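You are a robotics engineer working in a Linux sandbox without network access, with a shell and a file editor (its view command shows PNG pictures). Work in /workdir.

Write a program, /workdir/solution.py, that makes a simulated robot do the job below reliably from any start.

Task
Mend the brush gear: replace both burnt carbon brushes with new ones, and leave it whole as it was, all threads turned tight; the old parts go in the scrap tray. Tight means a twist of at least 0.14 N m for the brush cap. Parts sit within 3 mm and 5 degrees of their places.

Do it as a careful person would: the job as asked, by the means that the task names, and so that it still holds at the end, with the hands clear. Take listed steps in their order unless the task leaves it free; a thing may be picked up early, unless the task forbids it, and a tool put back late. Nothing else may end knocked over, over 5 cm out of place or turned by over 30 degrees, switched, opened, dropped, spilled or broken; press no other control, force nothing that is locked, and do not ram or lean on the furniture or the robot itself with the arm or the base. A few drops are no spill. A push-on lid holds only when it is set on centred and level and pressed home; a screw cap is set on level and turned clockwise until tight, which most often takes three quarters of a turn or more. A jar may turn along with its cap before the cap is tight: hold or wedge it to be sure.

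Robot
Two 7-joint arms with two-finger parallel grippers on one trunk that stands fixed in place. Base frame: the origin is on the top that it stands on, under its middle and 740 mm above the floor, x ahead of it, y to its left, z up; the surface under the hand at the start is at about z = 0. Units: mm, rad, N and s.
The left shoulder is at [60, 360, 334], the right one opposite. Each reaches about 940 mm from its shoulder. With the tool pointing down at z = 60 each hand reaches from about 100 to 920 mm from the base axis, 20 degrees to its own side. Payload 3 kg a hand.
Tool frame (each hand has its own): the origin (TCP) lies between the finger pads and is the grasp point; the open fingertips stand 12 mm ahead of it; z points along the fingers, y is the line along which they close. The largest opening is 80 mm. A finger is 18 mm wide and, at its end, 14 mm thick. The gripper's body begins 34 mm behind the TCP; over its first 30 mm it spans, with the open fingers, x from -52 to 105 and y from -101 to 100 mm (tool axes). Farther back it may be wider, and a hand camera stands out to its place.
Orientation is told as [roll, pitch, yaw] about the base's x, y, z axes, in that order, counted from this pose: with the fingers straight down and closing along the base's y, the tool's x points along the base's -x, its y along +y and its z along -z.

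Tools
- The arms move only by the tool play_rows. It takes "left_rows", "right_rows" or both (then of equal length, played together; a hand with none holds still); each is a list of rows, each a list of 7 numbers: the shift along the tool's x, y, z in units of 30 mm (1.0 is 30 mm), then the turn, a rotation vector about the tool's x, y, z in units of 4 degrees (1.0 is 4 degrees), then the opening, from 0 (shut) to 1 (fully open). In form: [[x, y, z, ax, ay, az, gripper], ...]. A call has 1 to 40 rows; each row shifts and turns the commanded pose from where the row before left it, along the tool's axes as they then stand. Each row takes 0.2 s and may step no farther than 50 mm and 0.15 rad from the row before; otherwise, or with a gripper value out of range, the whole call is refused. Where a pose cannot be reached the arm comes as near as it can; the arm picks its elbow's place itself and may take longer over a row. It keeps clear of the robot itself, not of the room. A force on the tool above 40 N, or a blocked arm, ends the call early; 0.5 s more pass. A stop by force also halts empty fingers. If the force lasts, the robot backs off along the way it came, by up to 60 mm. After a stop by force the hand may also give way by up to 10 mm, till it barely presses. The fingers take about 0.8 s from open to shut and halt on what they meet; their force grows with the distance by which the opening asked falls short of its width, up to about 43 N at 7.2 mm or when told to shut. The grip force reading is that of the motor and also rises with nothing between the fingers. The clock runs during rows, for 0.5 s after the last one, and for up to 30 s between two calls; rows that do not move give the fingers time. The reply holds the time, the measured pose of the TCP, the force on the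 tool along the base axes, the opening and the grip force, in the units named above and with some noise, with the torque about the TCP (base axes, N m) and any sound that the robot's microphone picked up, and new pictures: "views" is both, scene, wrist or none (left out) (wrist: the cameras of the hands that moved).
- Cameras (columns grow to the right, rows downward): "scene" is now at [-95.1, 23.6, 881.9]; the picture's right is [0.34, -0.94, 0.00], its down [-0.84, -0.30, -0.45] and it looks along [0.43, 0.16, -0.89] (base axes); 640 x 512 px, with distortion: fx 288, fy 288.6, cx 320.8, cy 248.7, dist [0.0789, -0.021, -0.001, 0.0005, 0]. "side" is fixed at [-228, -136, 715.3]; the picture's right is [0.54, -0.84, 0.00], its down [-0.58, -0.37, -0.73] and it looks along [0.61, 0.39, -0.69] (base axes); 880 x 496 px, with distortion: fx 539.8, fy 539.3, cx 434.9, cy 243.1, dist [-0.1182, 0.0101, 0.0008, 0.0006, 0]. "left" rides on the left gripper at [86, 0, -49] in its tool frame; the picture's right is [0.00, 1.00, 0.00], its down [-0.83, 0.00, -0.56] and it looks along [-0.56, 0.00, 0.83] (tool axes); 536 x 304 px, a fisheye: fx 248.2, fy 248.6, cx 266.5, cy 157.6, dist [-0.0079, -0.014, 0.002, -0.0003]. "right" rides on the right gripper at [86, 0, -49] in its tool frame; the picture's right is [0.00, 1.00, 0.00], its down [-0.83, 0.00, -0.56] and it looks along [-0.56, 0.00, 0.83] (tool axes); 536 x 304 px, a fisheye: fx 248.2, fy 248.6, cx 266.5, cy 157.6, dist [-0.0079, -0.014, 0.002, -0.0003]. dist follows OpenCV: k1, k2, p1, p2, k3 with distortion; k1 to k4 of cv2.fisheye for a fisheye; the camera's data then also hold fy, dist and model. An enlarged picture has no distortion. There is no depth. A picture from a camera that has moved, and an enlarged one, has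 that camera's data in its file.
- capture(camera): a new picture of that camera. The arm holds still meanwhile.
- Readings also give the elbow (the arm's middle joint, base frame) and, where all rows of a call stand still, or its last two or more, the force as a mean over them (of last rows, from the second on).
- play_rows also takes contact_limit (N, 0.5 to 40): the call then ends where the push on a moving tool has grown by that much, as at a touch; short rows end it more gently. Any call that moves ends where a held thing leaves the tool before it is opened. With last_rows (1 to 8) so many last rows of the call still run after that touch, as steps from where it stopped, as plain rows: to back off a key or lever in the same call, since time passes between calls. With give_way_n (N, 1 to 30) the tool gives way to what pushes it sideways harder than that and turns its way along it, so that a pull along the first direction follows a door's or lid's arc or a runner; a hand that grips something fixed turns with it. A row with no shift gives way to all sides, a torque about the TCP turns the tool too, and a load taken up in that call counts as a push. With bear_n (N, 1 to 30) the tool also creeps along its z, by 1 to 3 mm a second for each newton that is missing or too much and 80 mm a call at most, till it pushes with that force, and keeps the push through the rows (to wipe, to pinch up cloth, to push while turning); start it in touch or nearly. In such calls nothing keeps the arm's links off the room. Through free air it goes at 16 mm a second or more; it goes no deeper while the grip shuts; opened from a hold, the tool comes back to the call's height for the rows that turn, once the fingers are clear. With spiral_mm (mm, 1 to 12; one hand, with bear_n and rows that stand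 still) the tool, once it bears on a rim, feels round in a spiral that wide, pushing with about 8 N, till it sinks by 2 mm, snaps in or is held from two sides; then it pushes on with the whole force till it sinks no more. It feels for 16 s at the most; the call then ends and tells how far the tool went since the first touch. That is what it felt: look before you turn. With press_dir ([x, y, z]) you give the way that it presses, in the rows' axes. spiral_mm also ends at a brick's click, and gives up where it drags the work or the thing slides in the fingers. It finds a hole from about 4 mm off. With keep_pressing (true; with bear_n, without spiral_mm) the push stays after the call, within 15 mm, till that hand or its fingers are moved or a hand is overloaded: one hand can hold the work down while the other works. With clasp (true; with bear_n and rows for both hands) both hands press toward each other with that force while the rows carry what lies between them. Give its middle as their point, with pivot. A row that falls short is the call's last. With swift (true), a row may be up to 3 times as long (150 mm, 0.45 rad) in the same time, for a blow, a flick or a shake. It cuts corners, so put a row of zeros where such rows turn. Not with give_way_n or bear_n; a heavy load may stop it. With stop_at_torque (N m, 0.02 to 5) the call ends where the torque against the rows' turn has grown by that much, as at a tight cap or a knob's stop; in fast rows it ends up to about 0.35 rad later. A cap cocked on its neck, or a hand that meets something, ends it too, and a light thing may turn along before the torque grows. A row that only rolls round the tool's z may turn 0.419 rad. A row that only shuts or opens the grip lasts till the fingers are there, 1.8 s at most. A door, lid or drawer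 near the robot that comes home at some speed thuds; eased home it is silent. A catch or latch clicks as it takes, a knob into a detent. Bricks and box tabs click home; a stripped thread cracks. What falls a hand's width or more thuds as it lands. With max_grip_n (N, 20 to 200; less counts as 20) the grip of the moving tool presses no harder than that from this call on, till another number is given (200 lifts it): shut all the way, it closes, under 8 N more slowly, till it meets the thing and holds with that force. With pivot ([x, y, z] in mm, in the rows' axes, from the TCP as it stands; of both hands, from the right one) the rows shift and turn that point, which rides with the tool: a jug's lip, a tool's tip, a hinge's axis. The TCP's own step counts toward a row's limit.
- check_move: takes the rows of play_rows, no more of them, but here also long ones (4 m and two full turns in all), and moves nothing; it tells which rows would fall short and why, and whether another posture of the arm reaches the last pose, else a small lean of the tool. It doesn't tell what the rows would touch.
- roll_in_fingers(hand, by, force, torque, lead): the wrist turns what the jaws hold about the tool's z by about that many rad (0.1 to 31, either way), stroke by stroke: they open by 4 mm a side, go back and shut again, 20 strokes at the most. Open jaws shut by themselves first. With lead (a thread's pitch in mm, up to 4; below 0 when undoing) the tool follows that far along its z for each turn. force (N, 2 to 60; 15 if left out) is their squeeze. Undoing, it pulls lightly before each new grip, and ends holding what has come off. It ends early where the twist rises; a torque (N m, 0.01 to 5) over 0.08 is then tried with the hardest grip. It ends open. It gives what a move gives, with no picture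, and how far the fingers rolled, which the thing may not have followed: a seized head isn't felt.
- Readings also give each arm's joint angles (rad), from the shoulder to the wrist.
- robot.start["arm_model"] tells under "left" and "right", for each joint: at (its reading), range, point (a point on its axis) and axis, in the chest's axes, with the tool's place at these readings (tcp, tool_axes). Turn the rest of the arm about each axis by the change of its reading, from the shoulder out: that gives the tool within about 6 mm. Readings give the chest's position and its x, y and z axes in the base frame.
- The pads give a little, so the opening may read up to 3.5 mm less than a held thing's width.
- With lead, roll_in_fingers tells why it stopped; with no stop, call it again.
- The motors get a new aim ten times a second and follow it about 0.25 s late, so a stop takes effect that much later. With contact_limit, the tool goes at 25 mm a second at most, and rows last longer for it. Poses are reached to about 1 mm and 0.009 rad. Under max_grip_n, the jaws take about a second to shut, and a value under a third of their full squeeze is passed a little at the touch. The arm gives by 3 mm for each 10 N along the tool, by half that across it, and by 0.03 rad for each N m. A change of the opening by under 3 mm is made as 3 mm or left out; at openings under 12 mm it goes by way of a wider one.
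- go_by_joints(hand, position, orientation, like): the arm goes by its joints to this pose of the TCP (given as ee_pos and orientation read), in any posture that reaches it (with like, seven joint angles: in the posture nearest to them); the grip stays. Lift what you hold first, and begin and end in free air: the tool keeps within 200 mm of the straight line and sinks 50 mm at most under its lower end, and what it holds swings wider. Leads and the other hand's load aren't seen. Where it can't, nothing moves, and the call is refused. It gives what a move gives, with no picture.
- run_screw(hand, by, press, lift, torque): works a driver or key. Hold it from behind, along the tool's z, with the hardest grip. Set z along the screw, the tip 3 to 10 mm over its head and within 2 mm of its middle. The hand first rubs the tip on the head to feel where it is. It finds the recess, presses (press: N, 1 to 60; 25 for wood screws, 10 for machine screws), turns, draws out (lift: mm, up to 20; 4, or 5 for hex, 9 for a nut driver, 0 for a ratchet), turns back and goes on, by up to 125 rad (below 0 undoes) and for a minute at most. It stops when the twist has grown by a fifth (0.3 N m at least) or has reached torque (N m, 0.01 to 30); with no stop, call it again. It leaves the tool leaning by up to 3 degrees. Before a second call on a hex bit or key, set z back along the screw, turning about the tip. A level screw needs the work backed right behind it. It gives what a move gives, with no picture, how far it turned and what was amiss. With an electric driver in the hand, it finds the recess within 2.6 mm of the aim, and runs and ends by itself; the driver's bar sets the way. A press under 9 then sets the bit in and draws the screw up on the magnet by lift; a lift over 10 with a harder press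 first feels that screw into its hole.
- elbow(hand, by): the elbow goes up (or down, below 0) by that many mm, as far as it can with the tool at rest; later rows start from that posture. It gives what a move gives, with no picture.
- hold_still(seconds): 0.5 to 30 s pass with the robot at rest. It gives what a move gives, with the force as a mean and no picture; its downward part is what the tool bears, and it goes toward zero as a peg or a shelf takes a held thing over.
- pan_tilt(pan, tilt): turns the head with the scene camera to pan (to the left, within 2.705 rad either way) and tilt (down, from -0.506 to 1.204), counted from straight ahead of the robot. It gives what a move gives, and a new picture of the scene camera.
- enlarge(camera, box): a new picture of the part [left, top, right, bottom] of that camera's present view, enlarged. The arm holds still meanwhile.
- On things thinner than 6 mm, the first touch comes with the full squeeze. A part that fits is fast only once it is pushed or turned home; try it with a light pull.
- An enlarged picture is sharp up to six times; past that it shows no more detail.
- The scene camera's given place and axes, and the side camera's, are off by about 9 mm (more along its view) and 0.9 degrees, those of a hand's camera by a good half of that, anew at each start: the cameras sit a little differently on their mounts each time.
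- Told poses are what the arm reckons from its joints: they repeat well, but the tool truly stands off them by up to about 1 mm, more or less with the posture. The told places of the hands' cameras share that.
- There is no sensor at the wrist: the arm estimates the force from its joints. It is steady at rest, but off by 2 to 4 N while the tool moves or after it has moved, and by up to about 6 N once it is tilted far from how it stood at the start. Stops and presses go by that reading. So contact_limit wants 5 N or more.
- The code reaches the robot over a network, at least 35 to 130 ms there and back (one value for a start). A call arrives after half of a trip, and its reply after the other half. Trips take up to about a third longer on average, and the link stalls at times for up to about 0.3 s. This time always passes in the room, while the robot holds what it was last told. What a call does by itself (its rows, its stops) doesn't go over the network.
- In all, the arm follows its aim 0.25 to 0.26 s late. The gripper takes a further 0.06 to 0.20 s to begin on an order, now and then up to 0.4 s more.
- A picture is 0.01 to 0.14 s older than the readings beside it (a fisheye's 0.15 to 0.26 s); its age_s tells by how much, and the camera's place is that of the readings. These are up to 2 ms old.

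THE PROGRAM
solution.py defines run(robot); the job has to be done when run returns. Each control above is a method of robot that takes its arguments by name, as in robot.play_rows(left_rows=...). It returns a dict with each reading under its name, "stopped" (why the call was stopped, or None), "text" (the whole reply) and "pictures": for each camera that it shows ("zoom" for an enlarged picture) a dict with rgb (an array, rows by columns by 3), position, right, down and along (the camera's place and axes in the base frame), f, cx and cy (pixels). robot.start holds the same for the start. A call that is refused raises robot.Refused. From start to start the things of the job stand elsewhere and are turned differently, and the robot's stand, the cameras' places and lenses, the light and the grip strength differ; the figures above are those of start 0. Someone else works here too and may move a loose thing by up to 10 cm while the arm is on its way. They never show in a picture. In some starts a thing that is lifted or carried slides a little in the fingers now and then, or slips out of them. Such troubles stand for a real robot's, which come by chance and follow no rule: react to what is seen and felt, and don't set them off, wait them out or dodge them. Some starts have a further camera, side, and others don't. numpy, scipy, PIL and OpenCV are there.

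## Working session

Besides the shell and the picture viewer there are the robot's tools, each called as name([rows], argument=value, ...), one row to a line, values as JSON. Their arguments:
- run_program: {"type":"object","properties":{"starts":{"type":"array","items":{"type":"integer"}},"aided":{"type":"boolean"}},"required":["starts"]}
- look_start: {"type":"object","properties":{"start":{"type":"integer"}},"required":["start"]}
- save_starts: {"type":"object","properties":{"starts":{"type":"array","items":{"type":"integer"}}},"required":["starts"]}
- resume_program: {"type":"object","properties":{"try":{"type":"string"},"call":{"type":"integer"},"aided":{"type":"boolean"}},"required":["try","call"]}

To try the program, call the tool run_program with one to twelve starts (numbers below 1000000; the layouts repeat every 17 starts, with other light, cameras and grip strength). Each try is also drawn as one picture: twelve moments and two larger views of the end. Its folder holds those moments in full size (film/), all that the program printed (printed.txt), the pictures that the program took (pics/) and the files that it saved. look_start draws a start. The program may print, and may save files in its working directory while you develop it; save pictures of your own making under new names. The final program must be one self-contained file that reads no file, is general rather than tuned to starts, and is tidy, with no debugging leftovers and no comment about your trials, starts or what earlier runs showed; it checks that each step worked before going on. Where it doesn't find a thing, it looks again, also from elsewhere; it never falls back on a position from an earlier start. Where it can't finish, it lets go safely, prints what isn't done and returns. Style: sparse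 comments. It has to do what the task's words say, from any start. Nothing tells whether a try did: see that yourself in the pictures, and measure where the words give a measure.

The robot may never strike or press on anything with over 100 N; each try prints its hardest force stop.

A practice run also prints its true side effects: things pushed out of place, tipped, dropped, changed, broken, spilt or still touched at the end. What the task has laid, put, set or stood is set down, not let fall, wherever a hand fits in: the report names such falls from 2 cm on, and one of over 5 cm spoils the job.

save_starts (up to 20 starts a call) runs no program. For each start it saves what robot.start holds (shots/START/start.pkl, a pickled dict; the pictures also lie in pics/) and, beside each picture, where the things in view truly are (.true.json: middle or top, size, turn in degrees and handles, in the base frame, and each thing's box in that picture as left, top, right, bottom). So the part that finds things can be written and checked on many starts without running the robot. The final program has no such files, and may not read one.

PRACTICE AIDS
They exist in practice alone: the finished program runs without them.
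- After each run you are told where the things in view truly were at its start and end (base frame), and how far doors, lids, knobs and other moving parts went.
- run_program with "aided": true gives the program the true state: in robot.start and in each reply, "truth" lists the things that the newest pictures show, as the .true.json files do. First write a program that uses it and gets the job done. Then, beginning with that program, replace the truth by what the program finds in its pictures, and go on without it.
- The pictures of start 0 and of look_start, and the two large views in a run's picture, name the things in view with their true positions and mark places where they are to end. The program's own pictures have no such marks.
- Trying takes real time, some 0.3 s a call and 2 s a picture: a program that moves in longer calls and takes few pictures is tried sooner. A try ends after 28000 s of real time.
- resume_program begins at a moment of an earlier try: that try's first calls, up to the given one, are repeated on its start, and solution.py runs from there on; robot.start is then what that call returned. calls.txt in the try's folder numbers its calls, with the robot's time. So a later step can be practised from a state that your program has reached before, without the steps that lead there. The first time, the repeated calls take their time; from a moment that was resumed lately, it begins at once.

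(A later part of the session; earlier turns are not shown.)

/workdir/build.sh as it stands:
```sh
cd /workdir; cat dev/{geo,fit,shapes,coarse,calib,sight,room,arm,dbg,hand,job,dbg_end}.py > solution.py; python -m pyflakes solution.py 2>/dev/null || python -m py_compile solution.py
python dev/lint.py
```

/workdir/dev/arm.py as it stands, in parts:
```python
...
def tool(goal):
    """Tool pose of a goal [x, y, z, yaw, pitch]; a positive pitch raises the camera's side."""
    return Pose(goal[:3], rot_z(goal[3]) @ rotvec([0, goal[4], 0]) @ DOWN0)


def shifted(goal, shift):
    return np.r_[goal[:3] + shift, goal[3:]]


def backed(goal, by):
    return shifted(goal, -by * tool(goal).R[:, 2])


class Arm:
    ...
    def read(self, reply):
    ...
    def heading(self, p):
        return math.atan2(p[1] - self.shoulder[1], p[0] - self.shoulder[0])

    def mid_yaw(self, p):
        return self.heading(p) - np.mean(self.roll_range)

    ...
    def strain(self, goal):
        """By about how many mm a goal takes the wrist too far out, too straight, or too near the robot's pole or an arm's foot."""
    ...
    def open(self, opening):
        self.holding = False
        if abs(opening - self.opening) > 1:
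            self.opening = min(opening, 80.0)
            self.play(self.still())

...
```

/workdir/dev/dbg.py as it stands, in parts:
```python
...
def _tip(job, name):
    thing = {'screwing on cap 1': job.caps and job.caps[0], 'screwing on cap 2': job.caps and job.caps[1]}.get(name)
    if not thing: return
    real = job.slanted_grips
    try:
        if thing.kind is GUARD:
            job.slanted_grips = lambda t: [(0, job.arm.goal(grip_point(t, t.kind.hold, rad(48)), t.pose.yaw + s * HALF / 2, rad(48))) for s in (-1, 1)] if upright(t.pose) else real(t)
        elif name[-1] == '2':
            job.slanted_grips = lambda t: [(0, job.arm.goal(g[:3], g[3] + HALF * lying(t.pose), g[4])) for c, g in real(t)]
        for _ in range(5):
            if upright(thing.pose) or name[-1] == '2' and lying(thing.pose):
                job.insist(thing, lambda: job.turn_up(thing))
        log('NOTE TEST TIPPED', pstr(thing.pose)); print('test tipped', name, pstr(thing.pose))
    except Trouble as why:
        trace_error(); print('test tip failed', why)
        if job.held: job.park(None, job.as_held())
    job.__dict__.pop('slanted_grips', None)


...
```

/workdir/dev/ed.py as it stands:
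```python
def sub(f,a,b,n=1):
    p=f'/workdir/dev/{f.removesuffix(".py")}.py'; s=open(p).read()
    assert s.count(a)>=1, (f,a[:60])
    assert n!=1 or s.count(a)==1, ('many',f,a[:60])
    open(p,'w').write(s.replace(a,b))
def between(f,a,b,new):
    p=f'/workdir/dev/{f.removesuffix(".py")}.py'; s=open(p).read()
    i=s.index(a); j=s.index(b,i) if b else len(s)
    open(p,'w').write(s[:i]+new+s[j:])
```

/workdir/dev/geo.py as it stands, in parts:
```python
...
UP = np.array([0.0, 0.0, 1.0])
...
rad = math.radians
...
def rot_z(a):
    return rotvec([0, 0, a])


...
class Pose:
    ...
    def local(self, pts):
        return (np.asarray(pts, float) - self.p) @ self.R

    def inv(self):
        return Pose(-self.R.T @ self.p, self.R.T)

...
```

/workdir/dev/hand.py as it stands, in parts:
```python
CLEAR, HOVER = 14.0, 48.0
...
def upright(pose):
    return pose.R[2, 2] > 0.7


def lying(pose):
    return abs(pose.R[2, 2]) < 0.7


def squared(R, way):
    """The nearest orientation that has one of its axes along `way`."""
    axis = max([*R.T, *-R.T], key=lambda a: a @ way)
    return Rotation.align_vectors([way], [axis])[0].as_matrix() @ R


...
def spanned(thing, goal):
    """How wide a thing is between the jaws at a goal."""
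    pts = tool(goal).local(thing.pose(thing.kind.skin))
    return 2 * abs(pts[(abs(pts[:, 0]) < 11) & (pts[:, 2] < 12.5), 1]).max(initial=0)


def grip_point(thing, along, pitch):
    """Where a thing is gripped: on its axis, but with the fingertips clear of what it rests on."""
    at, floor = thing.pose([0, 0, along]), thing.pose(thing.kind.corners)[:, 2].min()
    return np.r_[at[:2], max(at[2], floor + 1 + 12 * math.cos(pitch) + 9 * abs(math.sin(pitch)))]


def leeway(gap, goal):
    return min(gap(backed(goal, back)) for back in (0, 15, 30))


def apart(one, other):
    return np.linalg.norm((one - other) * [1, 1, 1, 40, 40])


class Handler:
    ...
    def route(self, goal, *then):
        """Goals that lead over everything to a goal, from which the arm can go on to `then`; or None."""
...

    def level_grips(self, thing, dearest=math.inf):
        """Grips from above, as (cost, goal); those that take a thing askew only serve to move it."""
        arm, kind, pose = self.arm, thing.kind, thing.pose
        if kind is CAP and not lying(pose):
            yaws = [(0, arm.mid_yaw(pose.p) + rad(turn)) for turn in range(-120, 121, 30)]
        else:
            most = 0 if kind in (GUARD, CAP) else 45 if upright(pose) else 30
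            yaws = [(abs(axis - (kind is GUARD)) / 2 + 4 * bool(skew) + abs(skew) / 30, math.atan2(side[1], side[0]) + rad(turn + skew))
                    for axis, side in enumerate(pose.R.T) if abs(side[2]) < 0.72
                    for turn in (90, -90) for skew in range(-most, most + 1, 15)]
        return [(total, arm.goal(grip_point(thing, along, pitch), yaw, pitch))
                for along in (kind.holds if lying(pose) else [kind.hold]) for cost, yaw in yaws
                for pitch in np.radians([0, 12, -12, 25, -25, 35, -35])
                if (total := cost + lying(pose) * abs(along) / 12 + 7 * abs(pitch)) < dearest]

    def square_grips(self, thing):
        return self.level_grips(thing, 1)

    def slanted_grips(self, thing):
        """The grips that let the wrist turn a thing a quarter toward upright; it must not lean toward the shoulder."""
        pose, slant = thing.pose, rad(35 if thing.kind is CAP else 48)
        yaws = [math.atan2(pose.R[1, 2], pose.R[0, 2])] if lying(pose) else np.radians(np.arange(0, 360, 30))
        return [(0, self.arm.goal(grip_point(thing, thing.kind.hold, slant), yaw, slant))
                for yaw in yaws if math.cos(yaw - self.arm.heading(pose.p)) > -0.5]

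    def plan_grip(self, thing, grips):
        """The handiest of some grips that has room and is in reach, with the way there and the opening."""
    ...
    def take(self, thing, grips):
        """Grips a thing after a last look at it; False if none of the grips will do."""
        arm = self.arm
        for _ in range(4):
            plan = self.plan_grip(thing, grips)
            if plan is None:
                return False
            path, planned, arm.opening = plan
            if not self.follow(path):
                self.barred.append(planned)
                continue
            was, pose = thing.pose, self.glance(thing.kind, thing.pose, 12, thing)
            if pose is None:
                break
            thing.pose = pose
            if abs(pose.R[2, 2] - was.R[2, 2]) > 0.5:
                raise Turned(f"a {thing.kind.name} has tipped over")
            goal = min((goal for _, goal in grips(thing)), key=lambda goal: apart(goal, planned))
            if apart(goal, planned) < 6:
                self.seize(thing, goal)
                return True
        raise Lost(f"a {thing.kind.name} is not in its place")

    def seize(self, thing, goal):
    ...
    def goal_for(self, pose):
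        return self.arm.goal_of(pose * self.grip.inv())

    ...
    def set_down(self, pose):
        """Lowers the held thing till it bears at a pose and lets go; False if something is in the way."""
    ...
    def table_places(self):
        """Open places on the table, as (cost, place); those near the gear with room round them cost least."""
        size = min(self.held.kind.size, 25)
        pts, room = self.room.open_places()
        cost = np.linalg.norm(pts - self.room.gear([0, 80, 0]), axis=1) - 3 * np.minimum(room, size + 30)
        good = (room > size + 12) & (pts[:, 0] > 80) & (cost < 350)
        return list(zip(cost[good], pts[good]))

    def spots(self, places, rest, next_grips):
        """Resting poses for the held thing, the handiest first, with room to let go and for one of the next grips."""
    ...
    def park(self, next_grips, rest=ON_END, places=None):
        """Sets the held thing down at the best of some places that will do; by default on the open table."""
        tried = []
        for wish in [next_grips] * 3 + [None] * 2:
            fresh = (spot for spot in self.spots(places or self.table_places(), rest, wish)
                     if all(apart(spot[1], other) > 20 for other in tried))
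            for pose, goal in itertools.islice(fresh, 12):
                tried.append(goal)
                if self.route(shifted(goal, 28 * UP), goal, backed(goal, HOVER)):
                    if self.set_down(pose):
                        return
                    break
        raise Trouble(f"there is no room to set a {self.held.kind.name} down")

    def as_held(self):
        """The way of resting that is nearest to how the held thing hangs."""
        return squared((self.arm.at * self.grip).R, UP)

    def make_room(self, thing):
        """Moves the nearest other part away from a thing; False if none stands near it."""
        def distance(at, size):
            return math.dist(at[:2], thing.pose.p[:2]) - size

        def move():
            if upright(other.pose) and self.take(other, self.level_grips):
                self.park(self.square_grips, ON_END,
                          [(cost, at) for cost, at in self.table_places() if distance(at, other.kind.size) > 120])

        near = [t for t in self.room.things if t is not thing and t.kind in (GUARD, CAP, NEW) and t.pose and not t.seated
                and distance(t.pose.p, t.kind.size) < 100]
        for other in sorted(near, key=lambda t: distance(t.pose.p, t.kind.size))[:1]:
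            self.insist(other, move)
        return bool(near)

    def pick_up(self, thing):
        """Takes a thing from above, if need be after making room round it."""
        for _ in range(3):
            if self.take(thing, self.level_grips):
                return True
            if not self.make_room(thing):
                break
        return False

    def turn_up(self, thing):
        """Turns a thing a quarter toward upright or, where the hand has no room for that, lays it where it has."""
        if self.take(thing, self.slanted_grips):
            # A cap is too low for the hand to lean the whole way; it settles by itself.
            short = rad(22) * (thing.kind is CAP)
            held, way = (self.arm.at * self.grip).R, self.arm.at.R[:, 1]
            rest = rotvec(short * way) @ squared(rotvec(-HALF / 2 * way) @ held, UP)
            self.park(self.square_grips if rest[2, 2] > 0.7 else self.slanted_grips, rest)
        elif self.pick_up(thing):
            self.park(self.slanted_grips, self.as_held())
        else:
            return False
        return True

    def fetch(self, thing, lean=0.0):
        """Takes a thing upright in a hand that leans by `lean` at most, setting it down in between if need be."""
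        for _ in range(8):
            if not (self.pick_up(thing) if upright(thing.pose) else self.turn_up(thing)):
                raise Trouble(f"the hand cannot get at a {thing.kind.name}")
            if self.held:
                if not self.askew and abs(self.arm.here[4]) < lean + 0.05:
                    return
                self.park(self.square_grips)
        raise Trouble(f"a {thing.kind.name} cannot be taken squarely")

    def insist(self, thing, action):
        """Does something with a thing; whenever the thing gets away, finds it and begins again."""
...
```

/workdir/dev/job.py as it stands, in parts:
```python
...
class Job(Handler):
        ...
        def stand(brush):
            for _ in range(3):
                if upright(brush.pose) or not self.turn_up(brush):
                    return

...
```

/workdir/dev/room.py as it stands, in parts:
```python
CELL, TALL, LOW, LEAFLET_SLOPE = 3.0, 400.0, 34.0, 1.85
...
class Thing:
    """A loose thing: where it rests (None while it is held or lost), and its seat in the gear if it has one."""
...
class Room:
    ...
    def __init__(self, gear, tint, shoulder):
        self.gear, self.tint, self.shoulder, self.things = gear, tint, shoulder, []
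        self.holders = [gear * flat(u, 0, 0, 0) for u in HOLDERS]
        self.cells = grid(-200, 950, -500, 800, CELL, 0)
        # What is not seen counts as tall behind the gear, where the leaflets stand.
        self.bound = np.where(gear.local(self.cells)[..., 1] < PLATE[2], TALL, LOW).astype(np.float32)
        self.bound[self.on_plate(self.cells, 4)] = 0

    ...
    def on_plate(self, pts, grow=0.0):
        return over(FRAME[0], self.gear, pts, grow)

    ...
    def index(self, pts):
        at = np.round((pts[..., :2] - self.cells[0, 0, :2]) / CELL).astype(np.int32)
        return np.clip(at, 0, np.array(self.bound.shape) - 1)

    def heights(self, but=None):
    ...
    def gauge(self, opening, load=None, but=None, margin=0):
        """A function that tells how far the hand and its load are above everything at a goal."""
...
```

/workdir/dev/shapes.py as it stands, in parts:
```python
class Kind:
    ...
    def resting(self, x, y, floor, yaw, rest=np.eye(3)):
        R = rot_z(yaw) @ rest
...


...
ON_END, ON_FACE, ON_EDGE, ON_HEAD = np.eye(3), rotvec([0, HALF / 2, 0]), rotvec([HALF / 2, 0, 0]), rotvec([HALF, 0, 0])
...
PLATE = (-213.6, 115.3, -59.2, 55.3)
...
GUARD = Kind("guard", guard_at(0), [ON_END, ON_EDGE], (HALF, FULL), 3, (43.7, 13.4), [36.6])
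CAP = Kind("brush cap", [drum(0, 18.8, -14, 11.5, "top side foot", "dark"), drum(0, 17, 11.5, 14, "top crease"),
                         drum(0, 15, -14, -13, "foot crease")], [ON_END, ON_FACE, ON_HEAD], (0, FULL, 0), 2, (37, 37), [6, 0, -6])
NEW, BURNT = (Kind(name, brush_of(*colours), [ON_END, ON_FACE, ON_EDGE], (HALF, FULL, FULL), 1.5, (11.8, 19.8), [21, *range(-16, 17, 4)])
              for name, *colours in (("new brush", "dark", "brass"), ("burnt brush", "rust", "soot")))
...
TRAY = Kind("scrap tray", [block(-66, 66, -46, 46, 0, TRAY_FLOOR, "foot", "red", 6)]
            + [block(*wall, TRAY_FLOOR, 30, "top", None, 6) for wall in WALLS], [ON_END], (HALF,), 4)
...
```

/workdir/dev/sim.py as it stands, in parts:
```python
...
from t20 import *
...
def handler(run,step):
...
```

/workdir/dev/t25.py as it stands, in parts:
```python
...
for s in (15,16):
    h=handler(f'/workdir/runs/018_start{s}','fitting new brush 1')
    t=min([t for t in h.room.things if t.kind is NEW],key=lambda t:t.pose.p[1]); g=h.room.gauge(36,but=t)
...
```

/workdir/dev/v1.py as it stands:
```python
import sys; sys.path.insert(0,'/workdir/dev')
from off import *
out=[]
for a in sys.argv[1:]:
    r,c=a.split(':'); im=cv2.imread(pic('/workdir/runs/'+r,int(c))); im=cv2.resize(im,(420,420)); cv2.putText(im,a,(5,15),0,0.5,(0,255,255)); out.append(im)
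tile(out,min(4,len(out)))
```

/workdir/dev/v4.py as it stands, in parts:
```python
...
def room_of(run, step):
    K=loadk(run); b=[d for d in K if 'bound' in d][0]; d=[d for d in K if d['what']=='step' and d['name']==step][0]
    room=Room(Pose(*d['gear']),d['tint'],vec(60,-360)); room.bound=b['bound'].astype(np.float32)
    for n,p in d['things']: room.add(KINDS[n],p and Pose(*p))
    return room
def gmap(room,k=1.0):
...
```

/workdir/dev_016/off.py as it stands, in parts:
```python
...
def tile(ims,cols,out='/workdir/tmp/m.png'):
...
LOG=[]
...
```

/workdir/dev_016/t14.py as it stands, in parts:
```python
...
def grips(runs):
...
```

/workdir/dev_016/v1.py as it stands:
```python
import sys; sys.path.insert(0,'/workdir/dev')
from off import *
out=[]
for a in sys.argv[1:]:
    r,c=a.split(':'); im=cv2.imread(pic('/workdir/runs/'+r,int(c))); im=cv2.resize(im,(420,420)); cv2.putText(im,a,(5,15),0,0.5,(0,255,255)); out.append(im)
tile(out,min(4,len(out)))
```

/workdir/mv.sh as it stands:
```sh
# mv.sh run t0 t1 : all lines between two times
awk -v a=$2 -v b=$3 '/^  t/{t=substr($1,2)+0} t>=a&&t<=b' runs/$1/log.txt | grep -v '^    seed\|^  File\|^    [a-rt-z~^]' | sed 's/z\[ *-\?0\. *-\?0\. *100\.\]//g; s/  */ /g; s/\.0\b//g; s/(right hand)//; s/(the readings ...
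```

```bash
cd /workdir; bash mv.sh 040_start13 485 497 190 | grep -v short; bash mv.sh 040_start3 468 482 190 | grep -v short;  bash mv.sh 040_start3 605 620 190 | grep -v short; python dev/v1.py $(for r in 13 3; do grep -B8 "fingers have missed" runs/040_start$r/log.txt | grep GLANCE | awk -v r=$r '{print "040_start"r":"$2}'; done)
```

```text
 t487.7 n17 p[268.5 221. 70.4] y150 p-0 w63.8 f[-0.3 -0.2 0.7] e[ 215. -157. 538.] 
GLANCE 300 brush cap [268. 220. 22.7] yaw-120 z[46. 80. 37.] -> [269.9 226.2 18.8] yaw61.3 z[48. 88. 0.] 0.62 TRUE [269, 226, 19] yaw-30 tilt90
 t489 n1 p[266.4 220.6 49.3] y151.3 p-0 w63.8 f[-1.6 0.4 1. ] e[ 220. -150. 526.] 
 t491.1 n7 p[268. 220.6 18.2] y151.3 p-0 w63.8 f[-1.1 0.7 1.4] e[ 226. -138. 506.] {'cl': 12}
 t492.4 n2 p[268.3 221.4 19.7] y151.3 p-0 w14.3 f[-0.4 2.3 3.9] e[ 226. -138. 507.] {'max_grip_n': 200}
 t493.9 n1 p[267.4 220.6 17.5] y151.3 p-0 w57.7 f[-1.4 0.3 1.1] e[ 226. -138. 507.] 
 t494.9 n2 p[267.9 220.2 58.1] y151.3 p-0 w57.7 f[-1. -0.3 0.4] e[ 219. -153. 531.] 
NOTE LOST the fingers have missed a part
 t496.1 n1 p[267.8 220.4 58.2] y151.3 p-0 w79.5 f[-0.8 -0.2 0.4] e[ 219. -153. 531.] 
LOST brush cap [269.9 226.2 18.8] yaw177.8 z[48. 88. 0.] TRUE [269, 226, 19] yaw-30 tilt90 
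 t470.2 n1 p[218.4 250.2 73.1] y210 p-33.1 w64 f[-0.2 -0.6 -0.3] e[168. -87. 478.] 
 t474 n16 p[195.7 238.9 71. ] y120 p-0 w64 f[-0.3 0.9 0.5] e[ 49. -109. 543.] 
GLANCE 307 brush cap [196. 238. 22.7] yaw120 z[80. 46. 37.] -> [198.7 244. 18.8] yaw-150 z[-87. -50. 0.] 0.42 TRUE [199, 243, 19] yaw-60 tilt90
 t475.2 n1 p[193.7 240.5 48.2] y120 p-0 w64 f[0.2 0.1 0.7] e[ 47. -98. 529.] 
 t477 n6 p[193.5 240.9 18.6] y120 p-0 w64 f[-0.8 0.1 0.5] e[ 50. -86. 511.] {'cl': 12}
 t478.4 n2 p[192.9 241.1 19.3] y120 p-0 w14.6 f[-1.1 -0.1 0.9] e[ 51. -86. 512.] {'max_grip_n': 200}
 t479.6 n1 p[193. 241.2 19.2] y120 p-0 w57.8 f[-0.7 -0.1 0.9] e[ 51. -86. 512.] 
 t480.5 n2 p[193.8 240.7 59.1] y120 p-0 w57.8 f[-0.8 0.8 0.5] e[ 46. -103. 535.] 
NOTE LOST the fingers have missed a part
 t481.7 n1 p[193.6 241.1 59.2] y120 p-0 w79.6 f[-0.7 0.9 0.8] e[ 46. -103. 535.] 
LOST brush cap [198.7 244. 18.8] yaw-150 z[-87. -50. 0.] TRUE [199, 243, 19] yaw-60 tilt90 
 t609.1 n17 p[213.9 256.2 70.3] y120 p-0 w64.2 f[-0.1 -0.1 1.3] e[ 124. -114. 539.] 
GLANCE 422 brush cap [214. 256. 21.7] yaw30 z[-80. -46. -37.] -> [219.4 271. 18.8] yaw-149.8 z[-86. -50. 0.] 0.44 TRUE [220, 270, 19] yaw121 tilt90
NOTE grips 51
 t611.7 n4 p[219.3 270.5 66.2] y120.2 p-0 w52.2 f[0. 0.1 0.7] e[ 127. -106. 528.] 
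GLANCE 429 brush cap [219.4 271. 18.8] yaw-149.8 z[-86. -50. 0.] -> [219.8 271.1 18.8] yaw-150.2 z[-87. -50. 0.] 0.46 TRUE [220, 270, 19] yaw121 tilt90
 t613 n1 p[219.2 271.2 49.2] y119.8 p-0 w52.2 f[-0.1 0.5 0.9] e[130. -99. 518.] 
 t614.9 n7 p[219.8 272. 19.1] y119.8 p-0 w52.2 f[0.1 1.1 0.3] e[129. -87. 499.] {'cl': 12}
 t616.5 n2 p[219.8 271.8 19.1] y119.8 p-0 w14.4 f[-0.4 0.7 0.3] e[129. -87. 499.] {'max_grip_n': 200}
 t617.7 n1 p[219.8 271.9 19. ] y119.8 p-0 w46.4 f[-0.1 1.3 -0.2] e[129. -87. 499.] 
 t618.7 n2 p[220.7 270.8 58.7] y119.8 p-0 w46.4 f[0.2 1.4 0.3] e[ 126. -102. 523.] 
NOTE LOST the fingers have missed a part
 t619.9 n1 p[220.3 271.6 58.9] y119.8 p-0 w80 f[0.2 1.7 0.2] e[ 126. -102. 523.] 
LOST brush cap [219.8 271.1 18.8] yaw-150.2 z[-87. -50. 0.] TRUE [220, 270, 19] yaw121 tilt90 
```

View /workdir/tmp/m.png

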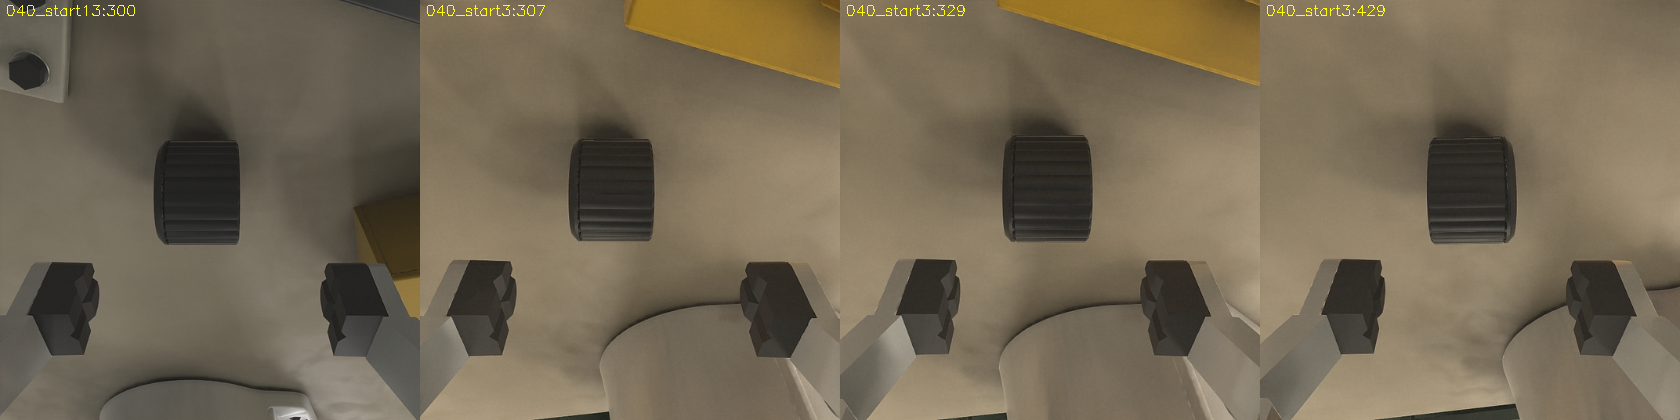

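```bash
cd /workdir/dev; cat > e25.py <<'E'
from ed import *
between('hand.py','    def level_grips(self','    def square_grips','''    def level_grips(self, thing, dearest=math.inf):
        """Grips from above, as (cost, goal); those that take a thing askew or by its ends only serve to move it."""
        arm, kind, pose = self.arm, thing.kind, thing.pose
        if kind is CAP and not lying(pose):
            ways = [(0, arm.mid_yaw(pose.p) + rad(turn), 0) for turn in range(-120, 121, 30)]
        else:
            most = 0 if kind in (GUARD, CAP) else 45 if upright(pose) else 30
            # A cap is hollow: by its ends it is taken high up, at the rim.
            ways = [(cost + 4 * bool(skew) + abs(skew) / 30, math.atan2(side[1], side[0]) + rad(turn + skew), lift)
                    for side, cost, lift in zip(pose.R.T, (0.5, 0, 4) if kind is GUARD else (0, 0.5, 4), (0, 0, 13 * (kind is CAP)))
                    if abs(side[2]) < 0.72 for turn in (90, -90) for skew in range(-most, most + 1, 15)]
        return [(total, arm.goal(grip_point(thing, along, pitch) + lift * UP, yaw, pitch))
                for cost, yaw, lift in ways for along in (kind.holds if lying(pose) else [kind.hold])
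                for pitch in np.radians([0, 12, -12, 25, -25, 35, -35])
                if (total := cost + lying(pose) * abs(along) / 12 + 7 * abs(pitch)) < dearest]

''')
sub('hand.py','''            goal = min((goal for _, goal in grips(thing)), key=lambda goal: apart(goal, planned))
            if apart(goal, planned) < 6:
                self.seize(thing, goal)
''','''            near = [goal for _, goal in grips(thing) if apart(goal, planned) < 6]
            if near:
                self.seize(thing, min(near, key=lambda goal: apart(goal, planned)))
''')
sub('hand.py','''        """Sets the held thing down at the best of some places that will do; by default on the open table."""''',
'''        """Sets the held thing down at the best of some places; returns whether the next grips have room there."""''')
sub('hand.py','''                    if self.set_down(pose):
                        return
''','''                    if self.set_down(pose):
                        return wish is not None
''')
between('hand.py','    def make_room(self','    def pick_up','''    def make_room(self, thing, reach):
        """Moves the nearest other part out of some reach of a thing; False if none stands within it."""
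        def distance(at, part):
            return math.dist(at[:2], thing.pose.p[:2]) - part.kind.size

        def move():
            if upright(other.pose) and self.take(other, self.level_grips):
                self.park(self.square_grips, ON_END, [(cost + 5 * max(0, reach + 30 - distance(at, other)), at)
                                                      for cost, at in self.table_places()])

        near = [part for part in self.room.things if part is not thing and part.kind in (GUARD, CAP, NEW) and part.pose
                and upright(part.pose) and not part.seated and distance(part.pose.p, part) < reach]
        if near:
            other = min(near, key=lambda part: distance(part.pose.p, part))
            self.insist(other, move)
        return bool(near)

''')
sub('hand.py','if not self.make_room(thing):','if not self.make_room(thing, 100):')
sub('hand.py','''            self.park(self.slanted_grips, self.as_held())
''','''            if not self.park(self.slanted_grips, self.as_held()):
                self.make_room(thing, 200)
''')
sub('hand.py','''        for _ in range(8):
            if not (self.pick_up''','''        for _ in range(10):
            if not (self.pick_up''')
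E
python e25.py; cd ..; bash build.sh; cd dev; cat > t35.py <<'E'
from t32 import *
# simulate the erecting of a lying brush in crowded rooms, without the robot
import off
runs=sorted(glob.glob('/workdir/runs/03[56]_*')+glob.glob('/workdir/runs/040_*'))
def hold(h,t,grips):
    plan=h.plan_grip(t,grips)
    if plan is None: return False
    _,goal,_=plan; arm=h.arm; arm.at=tool(goal); arm.axes=arm.at.R; arm.joints=[0]*6+[arm.heading(goal)-goal[3]]; arm.width=spanned(t,goal)
    h.held,h.grip,t.pose=t,arm.at.inv()*t.pose,None
    h.askew=False; LOG.append(f'take {t.kind.name[:5]} p{math.degrees(goal[4]):.0f}')
    return True
def put(h,pose):
    g=h.goal_for(pose); t=h.held; arm=h.arm
    t.pose=t.kind.resting(*pose.p[:2],0,0,squared(pose.R,UP)); h.held=None
    arm.at=tool(backed(g,40)); arm.axes=arm.at.R; arm.joints=[0]*6+[arm.heading(g)-g[3]]
    LOG.append(f'put@{pose.p[0]:.0f},{pose.p[1]:.0f}'); return True
rng=np.random.default_rng(int(sys.argv[1])); kind=sys.argv[2]
for r in runs[int(sys.argv[1])%2::2]:
    try: h=handler(r,'fitting new brush 1' if kind=='b' else 'screwing on cap 1')
    except IndexError: continue
    for t in h.room.things:
        if t.kind is not TRAY and h.room.on_plate(t.pose.p) and t.pose.p[2]>70: t.seat=t.pose
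    h.arm.shortfalls=lambda *g:[max(h.arm.strain(x) for x in g[-2:])>60]
    h.take=lambda t,g:hold(h,t,g); h.set_down=lambda p:put(h,p)
    b=[t for t in h.room.things if t.kind is (NEW if kind=='b' else CAP)][0]
    top=h.room.heights(b)
    while True:
        at=b.pose.p[:2]+rng.normal(0,35,2); p=b.kind.resting(*at,0,rng.uniform(0,7),b.kind.rests[rng.integers(1,3)])
        if top[tuple(h.room.index(p(b.kind.skin)).T)].max()<1: break
    b.pose=p; LOG.clear(); t0=time.time()
    try: h.fetch(b,rad(25)*(kind=='b')); res='OK'
    except Trouble as e: res=str(e)
    print(r[-11:],p.p.round(),res,f'{time.time()-t0:.0f}s',' '.join(LOG),flush=True)
E
(timeout 550 python t35.py 0 b > ../tmp/a.txt 2>&1 & timeout 550 python t35.py 1 b > ../tmp/b.txt 2>&1; wait); grep -hv NOTE ../tmp/a.txt ../tmp/b.txt | cut -c1-260
```

```text
attr? 1056 job __dict__
unused: ['VERBOSE', 'TRUTH']
/035_start2 [262. 169.   6.] OK 16s take new b p25 put@232,220 take new b p0 put@214,202 take new b p48 put@322,-176 take new b p0
/035_start6 [167. 136.   6.] OK 4s take new b p0 put@160,166 take new b p48 put@268,238 take new b p0
036_start10 [308. 197.   6.] OK 15s take new b p-12 put@160,148 take new b p0 put@124,112 take new b p48 put@214,202 take new b p0
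036_start14 [164.  50.  10.] OK 5s take new b p12 put@196,202 take new b p48 put@178,166 take new b p0
/036_start7 [115. 156.   6.] OK 4s take new b p0 put@214,202 take new b p48 put@232,148 take new b p0
/040_start0 [194. 171.  10.] OK 5s take new b p0 put@106,112 take new b p48 put@322,-176 take new b p0
040_start11 [234. 143.  10.] OK 22s take guard p0 put@286,-140 take new b p12 put@178,184 take brush p0 put@358,364 take new b p0 put@214,202 take new b p48 put@196,166 take new b p0
040_start16 [137. 139.  10.] OK 17s take new b p0 put@142,130 take guard p0 put@286,382 take new b p0 put@160,166 take new b p48 put@214,166 take new b p0
/035_start4 [264. 213.  10.] a new brush cannot be taken squarely 154s take new b p0 put@178,130 take new b p0 put@178,148 take new b p0 put@178,148 take new b p0 put@178,148 take new b p0 put@178,148 take new b p0 put@178,148 take new b p0 put@178,148 take ne
/035_start8 [188. 165.  10.] OK 5s take new b p0 put@214,202 take new b p48 put@268,238 take new b p0
036_start12 [278. 271.   6.] OK 3s take new b p0 put@196,202 take new b p48 put@196,184 take new b p0
036_start29 [268. 239.   6.] OK 3s take new b p0 put@214,202 take new b p48 put@214,166 take new b p0
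/036_start5 [243. 323.  10.] a new brush cannot be taken squarely 85s take new b p0 put@178,148 take new b p0 put@178,148 take new b p0 put@178,148 take new b p0 put@178,148 take new b p0 put@178,148 take new b p0 put@178,148 take new b p0 put@178,148 take new
/036_start9 [264. 232.  10.] OK 5s take new b p0 put@214,202 take new b p48 put@196,184 take new b p0
/040_start1 [236. 434.   6.] OK 6s take new b p0 put@268,-194 take new b p48 put@322,-176 take new b p0
040_start13 [329. 295.  10.] OK 18s take new b p0 put@286,292 take brush p0 put@520,130 take new b p0 put@214,238 take new b p48 put@268,184 take new b p0
/040_start3 [125.  69.  10.] a new brush cannot be taken squarely 127s take new b p0 put@412,292 take brush p0 put@286,382 take new b p0 put@430,220 take brush p0 put@286,310 take new b p0 put@430,220 take brush p0 put@286,310 take new b p0 put@430,220 take br
```

```bash
cd /workdir/dev; cat > t36.py <<'E'
from t32 import *
ims=[]
for r in ('035_start4','036_start5','040_start3'):
    h=handler('/workdir/runs/'+r,'fitting new brush 1'); b=[t for t in h.room.things if t.kind is NEW][0]; b.pose=None
    im=gmap(h.room); gap=h.room.gauge(44,margin=6)
    h.held=b
    n=0
    for cost,at in h.table_places():
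        ok=0
        for yaw in np.radians(np.arange(0,360,30)):
            t=Thing(NEW,NEW.resting(*at,yaw,ON_EDGE))
            ok+=any(h.arm.strain(g)<20 and leeway(gap,g)>0.5 for _,g in h.slanted_grips(t))
        u,v,_=h.room.gear.local(at); c=(int((u+300)/1.5),int((330-v)/1.5)); cv2.circle(im,c,3 if ok else 1,(0,0,255) if ok else (0,0,0),-1); n+=ok
    print(r,n,[(t.kind.name,t.pose.p.round()) for t in h.room.things if t.pose]); ims.append(im)
tile(ims,3)
E
python t36.py
```

```text
035_start4 3 [('guard', array([178., 148., -74.])), ('brush cap', array([286., 256.,  14.])), ('brush cap', array([304., 328.,  14.])), ('burnt brush', array([509., 213.,  27.])), ('burnt brush', array([458., 224.,  27.])), ('scrap tray', array([483., 221.,   0.])), ('new brush', array([223., 216.,  23.]))]
036_start5 0 [('guard', array([178., 148., -74.])), ('brush cap', array([232., 202.,  14.])), ('brush cap', array([304., 328.,  14.])), ('burnt brush', array([398., 146.,  27.])), ('burnt brush', array([441., 174.,  27.])), ('scrap tray', array([419., 161.,   0.])), ('new brush', array([135.,  93.,  23.]))]
040_start3 2 [('guard', array([178., 148.,  19.])), ('brush cap', array([304., 328.,  14.])), ('brush cap', array([430., 220.,  14.])), ('burnt brush', array([387., 107.,  27.])), ('burnt brush', array([351., 143.,  27.])), ('scrap tray', array([369., 124.,   0.])), ('new brush', array([188.,  81.,  23.]))]
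```

View /workdir/tmp/m.png

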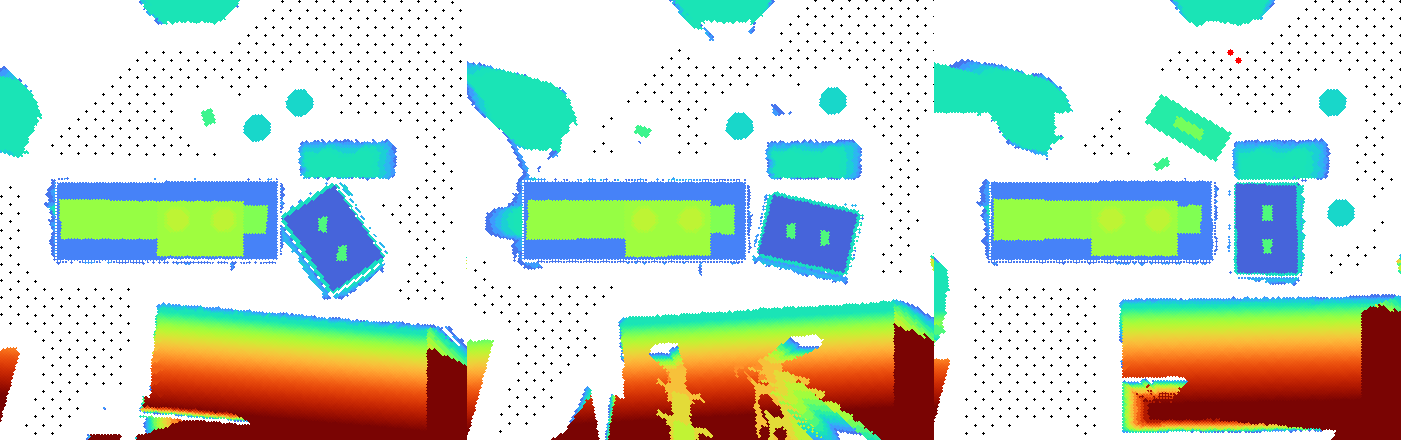

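```bash
cd /workdir/dev; cat > t36.py <<'E'
from t32 import *
ims=[]
for r in ('035_start4','036_start5','040_start3','040_start0','040_start11','040_start16'):
    h=handler('/workdir/runs/'+r,'fitting new brush 1'); b=[t for t in h.room.things if t.kind is NEW][0]
    for t in h.room.things:
        if t.kind in (NEW,CAP,GUARD): t.pose=None
    im=gmap(h.room); gap=h.room.gauge(44,margin=6)
    h.held=b
    n=0
    P=lambda at:(int((h.room.gear.local(at)[0]+300)/1.5),int((330-h.room.gear.local(at)[1])/1.5))
    for cost,at in h.table_places():
        cv2.circle(im,P(at),1,(0,0,0),-1)
        for yaw in np.radians(np.arange(0,360,30)):
            t=Thing(NEW,NEW.resting(*at,yaw,ON_EDGE))
            for _,g in h.slanted_grips(t):
                if h.arm.strain(g)<20 and leeway(gap,g)>0.5:
                    cv2.circle(im,P(at),3,(0,0,255),-1); cv2.line(im,P(at),P(at+rot_z(g[3])@[25,0,0]),(255,0,0)); n+=1
    print(r,n); ims.append(im)
tile(ims,3)
E
python t36.py
```

```text
035_start4 28
036_start5 13
040_start3 19
040_start0 24
040_start11 40
040_start16 41
```

View /workdir/tmp/m.png

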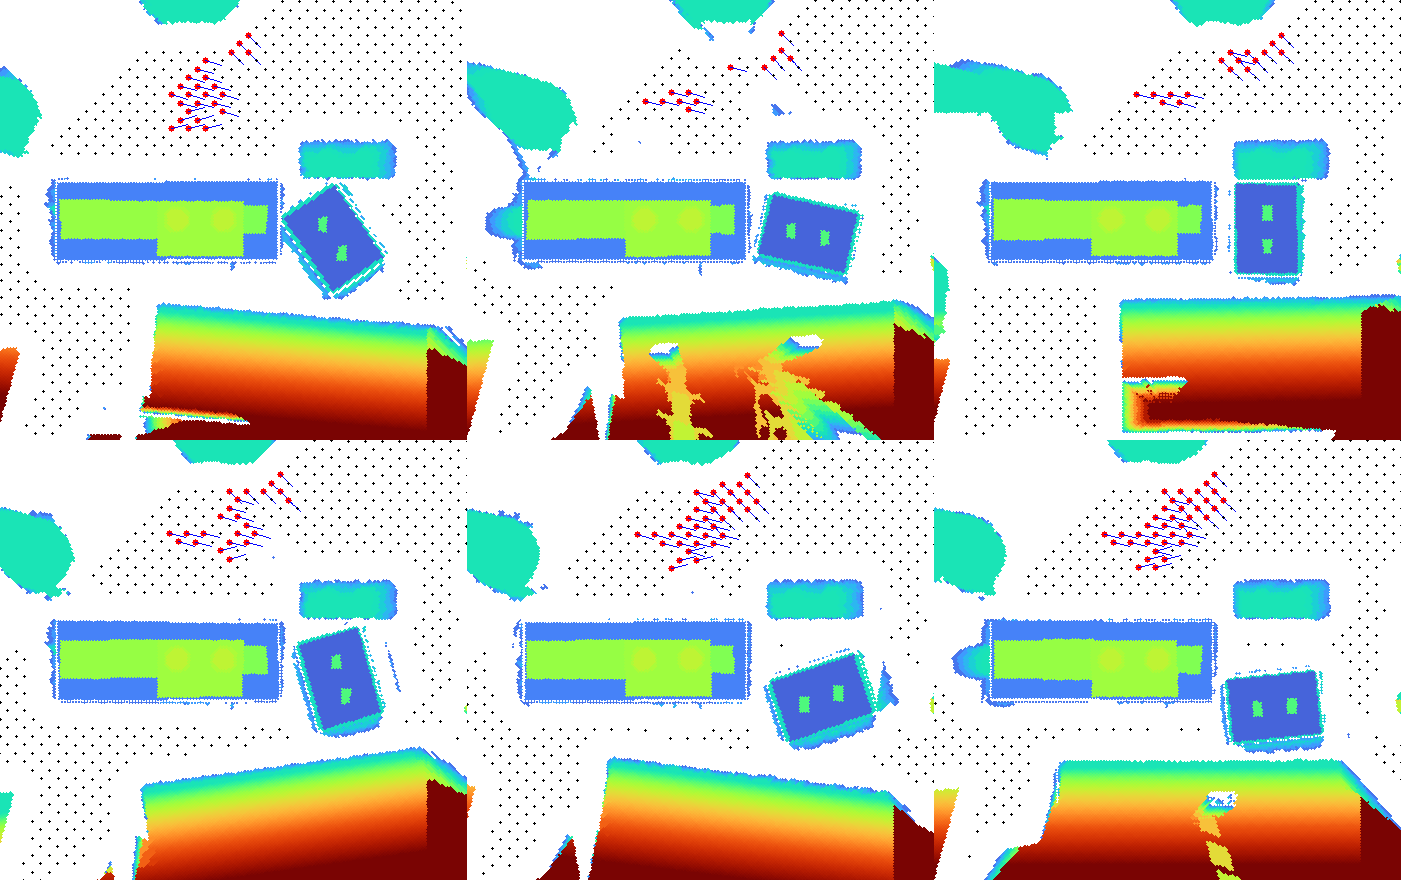

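```bash
cd /workdir/dev; cat > e26.py <<'E'
from ed import *
between('hand.py','    def make_room(self','    def pick_up','''    def make_room(self, thing, middle, reach):
        """For a thing's sake, moves one other part out of some reach of a place; False if there is none to move."""
        def distance(at, part):
            return math.dist(at[:2], middle[:2]) - part.kind.size

        def move(part):
            if not (upright(part.pose) and self.take(part, self.level_grips)):
                return False
            places = [(cost + 8 * max(0, reach + 15 - distance(at, part)), at) for cost, at in self.table_places()]
            self.park(self.square_grips, ON_END, places)
            return True

        near = [part for part in self.room.things if part is not thing and part.kind in (GUARD, CAP, NEW)
                and part.pose and not part.seated and distance(part.pose.p, part) < reach]
        near.sort(key=lambda part: distance(part.pose.p, part))
        return any(self.insist(part, functools.partial(move, part)) for part in near)

''')
sub('hand.py','self.make_room(thing, 100)','self.make_room(thing, thing.pose.p, 100)')
sub('hand.py','self.make_room(thing, 200)','self.make_room(thing, self.room.gear([90, 190, 0]), 220)')
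sub('t35.py',"    for t in h.room.things:\n","    for t in h.room.things:\n        if t.kind is GUARD: t.pose.p[2]=19.4\n")
E
python e26.py; cd ..; bash build.sh; cd dev; (timeout 550 python t35.py 0 b > ../tmp/a.txt 2>&1 & timeout 550 python t35.py 1 b > ../tmp/b.txt 2>&1; wait); grep -hv NOTE ../tmp/a.txt ../tmp/b.txt | sed 's/take //g; s/new b/B/g; s/ p0//g' | cut -c1-260
```

```text
attr? 1056 job __dict__
unused: ['VERBOSE', 'TRUTH']
/035_start2 [262. 169.   6.] OK 21s guard put@322,-68 B p25 put@232,220 brush put@322,238 B put@196,220 B p48 put@232,220 B
/035_start6 [167. 136.   6.] OK 25s B put@160,148 guard put@286,382 B put@160,166 B p48 put@268,238 B
036_start10 [308. 197.   6.] OK 39s B p-12 put@268,382 B put@358,364 B put@250,202 brush put@286,382 B put@250,202 guard put@142,58 B put@196,184 B p48 put@196,184 B
036_start14 [164.  50.  10.] OK 22s B p12 put@142,130 guard put@322,382 B put@160,148 B p48 put@178,166 B
/036_start7 [115. 156.   6.] OK 23s B put@160,112 guard put@322,-158 B put@214,202 B p48 put@232,148 B
/040_start0 [194. 171.  10.] OK 6s B put@106,112 B p48 put@322,-176 B
040_start11 [234. 143.  10.] OK 25s guard put@286,-140 B p12 put@178,184 brush put@142,112 B put@214,202 B p48 put@196,166 B
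040_start16 [137. 139.  10.] OK 19s B put@142,130 guard put@322,382 B put@160,166 B p48 put@214,166 B
/035_start4 [264. 213.  10.] a Brush cannot be taken squarely 174s B put@340,382 brush put@286,238 B put@286,382 brush put@340,346 B put@304,292 brush put@286,238 B put@304,292 brush put@286,238 B put@304,292 brush put@286,238 B put@304,292 brush put@286,238 B
/035_start8 [177. 162.  10.] OK 35s B put@142,76 guard put@232,148 B put@268,256 guard put@142,58 B put@214,202 B p48 put@196,184 B
036_start12 [278. 271.   6.] OK 22s B put@124,76 guard put@322,-194 B put@196,202 B p48 put@196,184 B
036_start29 [286. 294.  10.] OK 20s B p12 put@124,94 guard put@322,-194 B put@196,202 B p48 put@214,166 B
/036_start5 [186. 272.  10.] OK 30s B p-12 put@250,310 guard put@502,256 B put@178,148 brush put@394,346 B put@160,148 B p48 put@196,166 B
/036_start9 [337. 246.   6.] OK 6s B put@286,-194 B p48 put@340,-176 B
/040_start1 [216. 498.  10.] OK 7s B p-12 put@250,-194 B p48 put@286,-140 B
040_start13 [329. 295.  10.] OK 22s B put@286,292 brush put@520,130 B put@214,238 B p48 put@268,184 B
/040_start3 [125.  69.  10.] OK 19s B put@412,292 guard put@322,382 B put@160,148 B p48 put@196,184 B
```

```bash
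cd /workdir/dev; cat > t37.py <<'E'
import sys; sys.argv=['x','0','b']
exec(open('t35.py').read().split('rng=')[0])
h=handler('/workdir/runs/035_start4','fitting new brush 1')
h.arm.shortfalls=lambda *g:[max(h.arm.strain(x) for x in g[-2:])>60]
for t in h.room.things:
    if t.kind is GUARD: t.pose.p[2]=19.4
    print(t.kind.name,t.pose.p)
cap=[t for t in h.room.things if t.kind is CAP][0]
hold(h,cap,h.level_grips)
mid=h.room.gear([90,190,0])
places=[(c+8*max(0,235-(math.dist(at[:2],mid[:2])-CAP.size)),at) for c,at in h.table_places()]
print(sorted([(round(c),at.round().tolist()) for c,at in places])[:8])
for k,(pose,goal) in enumerate(h.spots(places,ON_END,h.square_grips)):
    print(pose.p,np.degrees(goal[3]),h.arm.strain(goal),h.route(shifted(goal,28*UP),goal,backed(goal,HOVER)) is not None)
    if k>6: break
E
python t37.py 2>&1 | tail -22
```

```text
guard [178.  148.   19.4]
brush cap [286. 256.  14.]
brush cap [304. 328.  14.]
burnt brush [509.2  213.39  27.  ]
burnt brush [458.35 224.04  27.  ]
scrap tray [482.94 220.65   0.  ]
new brush [252.24 184.32  23.  ]
new brush [223.32 215.62  23.  ]
NOTE grips 27
[(18, [124.0, 58.0, 0.0]), (23, [106.0, 58.0, 0.0]), (40, [142.0, 58.0, 0.0]), (42, [88.0, 76.0, 0.0]), (45, [106.0, 40.0, 0.0]), (58, [124.0, 40.0, 0.0]), (63, [106.0, 76.0, 0.0]), (65, [88.0, 58.0, 0.0])]
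[358. 364.  14.] 174.85287062154651 19.820745485961538 True
[358. 364.  14.] 84.85287062154649 19.820745485961538 True
[358. 364.  14.] -5.147129378453508 19.820745485961538 True
[286. 238.  14.] 84.85287062154649 0 True
[358. 364.  14.] 264.8528706215465 29.448639582484894 True
[304. 256.  14.] 144.8528706215465 0 True
[304. 256.  14.] 84.85287062154647 0 True
[286. 256.  14.] 144.8528706215465 0 True
```

```bash
cd /workdir/dev; cat > e27.py <<'E'
from ed import *
sub('room.py','''        # What is not seen counts as tall behind the gear, where the leaflets stand.
        self.bound = np.where(gear.local(self.cells)[..., 1] < PLATE[2], TALL, LOW).astype(np.float32)
''','''        # What is not seen counts as tall behind the gear, where the leaflets stand, but not round the arm's own foot.
        behind = (gear.local(self.cells)[..., 1] < PLATE[2]) & (np.linalg.norm(self.cells[..., :2] - shoulder, axis=-1) > 280)
        self.bound = np.where(behind, TALL, LOW).astype(np.float32)
''')
sub('v4.py',"room.bound=b['bound'].astype(np.float32)","room.bound=np.minimum(room.bound,b['bound']).astype(np.float32)")
E
python e27.py; cd ..; bash build.sh; cd dev; python t37.py 2>&1 | tail -8; (timeout 550 python t35.py 2 b > ../tmp/a.txt 2>&1 & timeout 550 python t35.py 1 b > ../tmp/b.txt 2>&1; wait); grep -hv NOTE ../tmp/a.txt ../tmp/b.txt | sed 's/take //g; s/new b/B/g; s/ p0//g' | cut -c1-220
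```

```text
attr? 1057 job __dict__
unused: ['TRUTH', 'VERBOSE']
[ 286. -104.   14.] 144.8528706215465 0 True
[ 304. -104.   14.] -5.1471293784535215 0 True
[ 322. -122.   14.] 54.852870621546515 0 True
[ 286. -122.   14.] 144.8528706215465 1.7927484043047457 True
[ 322. -122.   14.] 24.852870621546444 0 True
[ 286. -122.   14.] 174.85287062154646 1.7927484043047457 True
[ 304. -122.   14.] -5.1471293784535215 0 True
[ 340. -122.   14.] 24.852870621546444 0 True
/035_start2 [264. 156.   6.] OK 29s B put@160,76 guard put@322,-68 B put@196,202 B p48 put@232,166 B
/035_start6 [201. 120.  10.] OK 28s B p12 put@142,148 guard put@358,-140 B put@196,184 B p48 put@196,166 B
036_start10 [281. 233.  10.] OK 60s B put@286,382 B put@268,-104 B put@250,202 brush put@358,364 B put@268,256 guard put@304,-158 B put@196,184 B p48 put@232,166 B
036_start14 [102.  79.   6.] OK 29s B put@160,112 guard put@322,382 B put@160,148 B p48 put@178,166 B
/036_start7 [169. 175.   6.] OK 29s B put@142,112 guard put@322,-158 B put@214,202 B p48 put@160,130 B
/040_start0 [165. 143.  10.] OK 7s B put@106,130 B p48 put@322,-176 B
040_start11 [222. 215.   6.] OK 43s B put@268,-104 brush put@358,364 B put@268,220 guard put@286,-140 B put@160,166 B p48 put@250,238 B
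040_start16 [ 89. 127.   6.] OK 26s B put@142,112 guard put@322,382 B put@160,166 B p48 put@214,166 B
/035_start4 [264. 213.  10.] OK 84s B put@304,-104 brush put@340,-176 B put@286,256 brush put@304,-104 B put@286,256 B put@322,-50 B put@214,238 B p48 put@268,220 B
/035_start8 [177. 162.  10.] OK 49s B put@142,76 guard put@232,148 B put@268,256 guard put@142,58 B put@214,202 B p48 put@196,184 B
036_start12 [278. 271.   6.] OK 26s B put@124,76 guard put@322,-194 B put@196,202 B p48 put@196,184 B
036_start29 [286. 294.  10.] OK 26s B p12 put@124,94 guard put@322,-194 B put@196,202 B p48 put@214,166 B
/036_start5 [186. 272.  10.] OK 38s B p-12 put@250,310 guard put@502,256 B put@178,148 brush put@394,346 B put@160,148 B p48 put@196,166 B
/036_start9 [337. 246.   6.] OK 9s B put@286,-194 B p48 put@340,-176 B
/040_start1 [216. 498.  10.] OK 8s B p-12 put@250,-194 B p48 put@286,-140 B
040_start13 [329. 295.  10.] OK 23s B put@286,292 brush put@520,130 B put@214,238 B p48 put@268,184 B
/040_start3 [125.  69.  10.] OK 20s B put@412,292 guard put@322,382 B put@160,148 B p48 put@196,184 B
```

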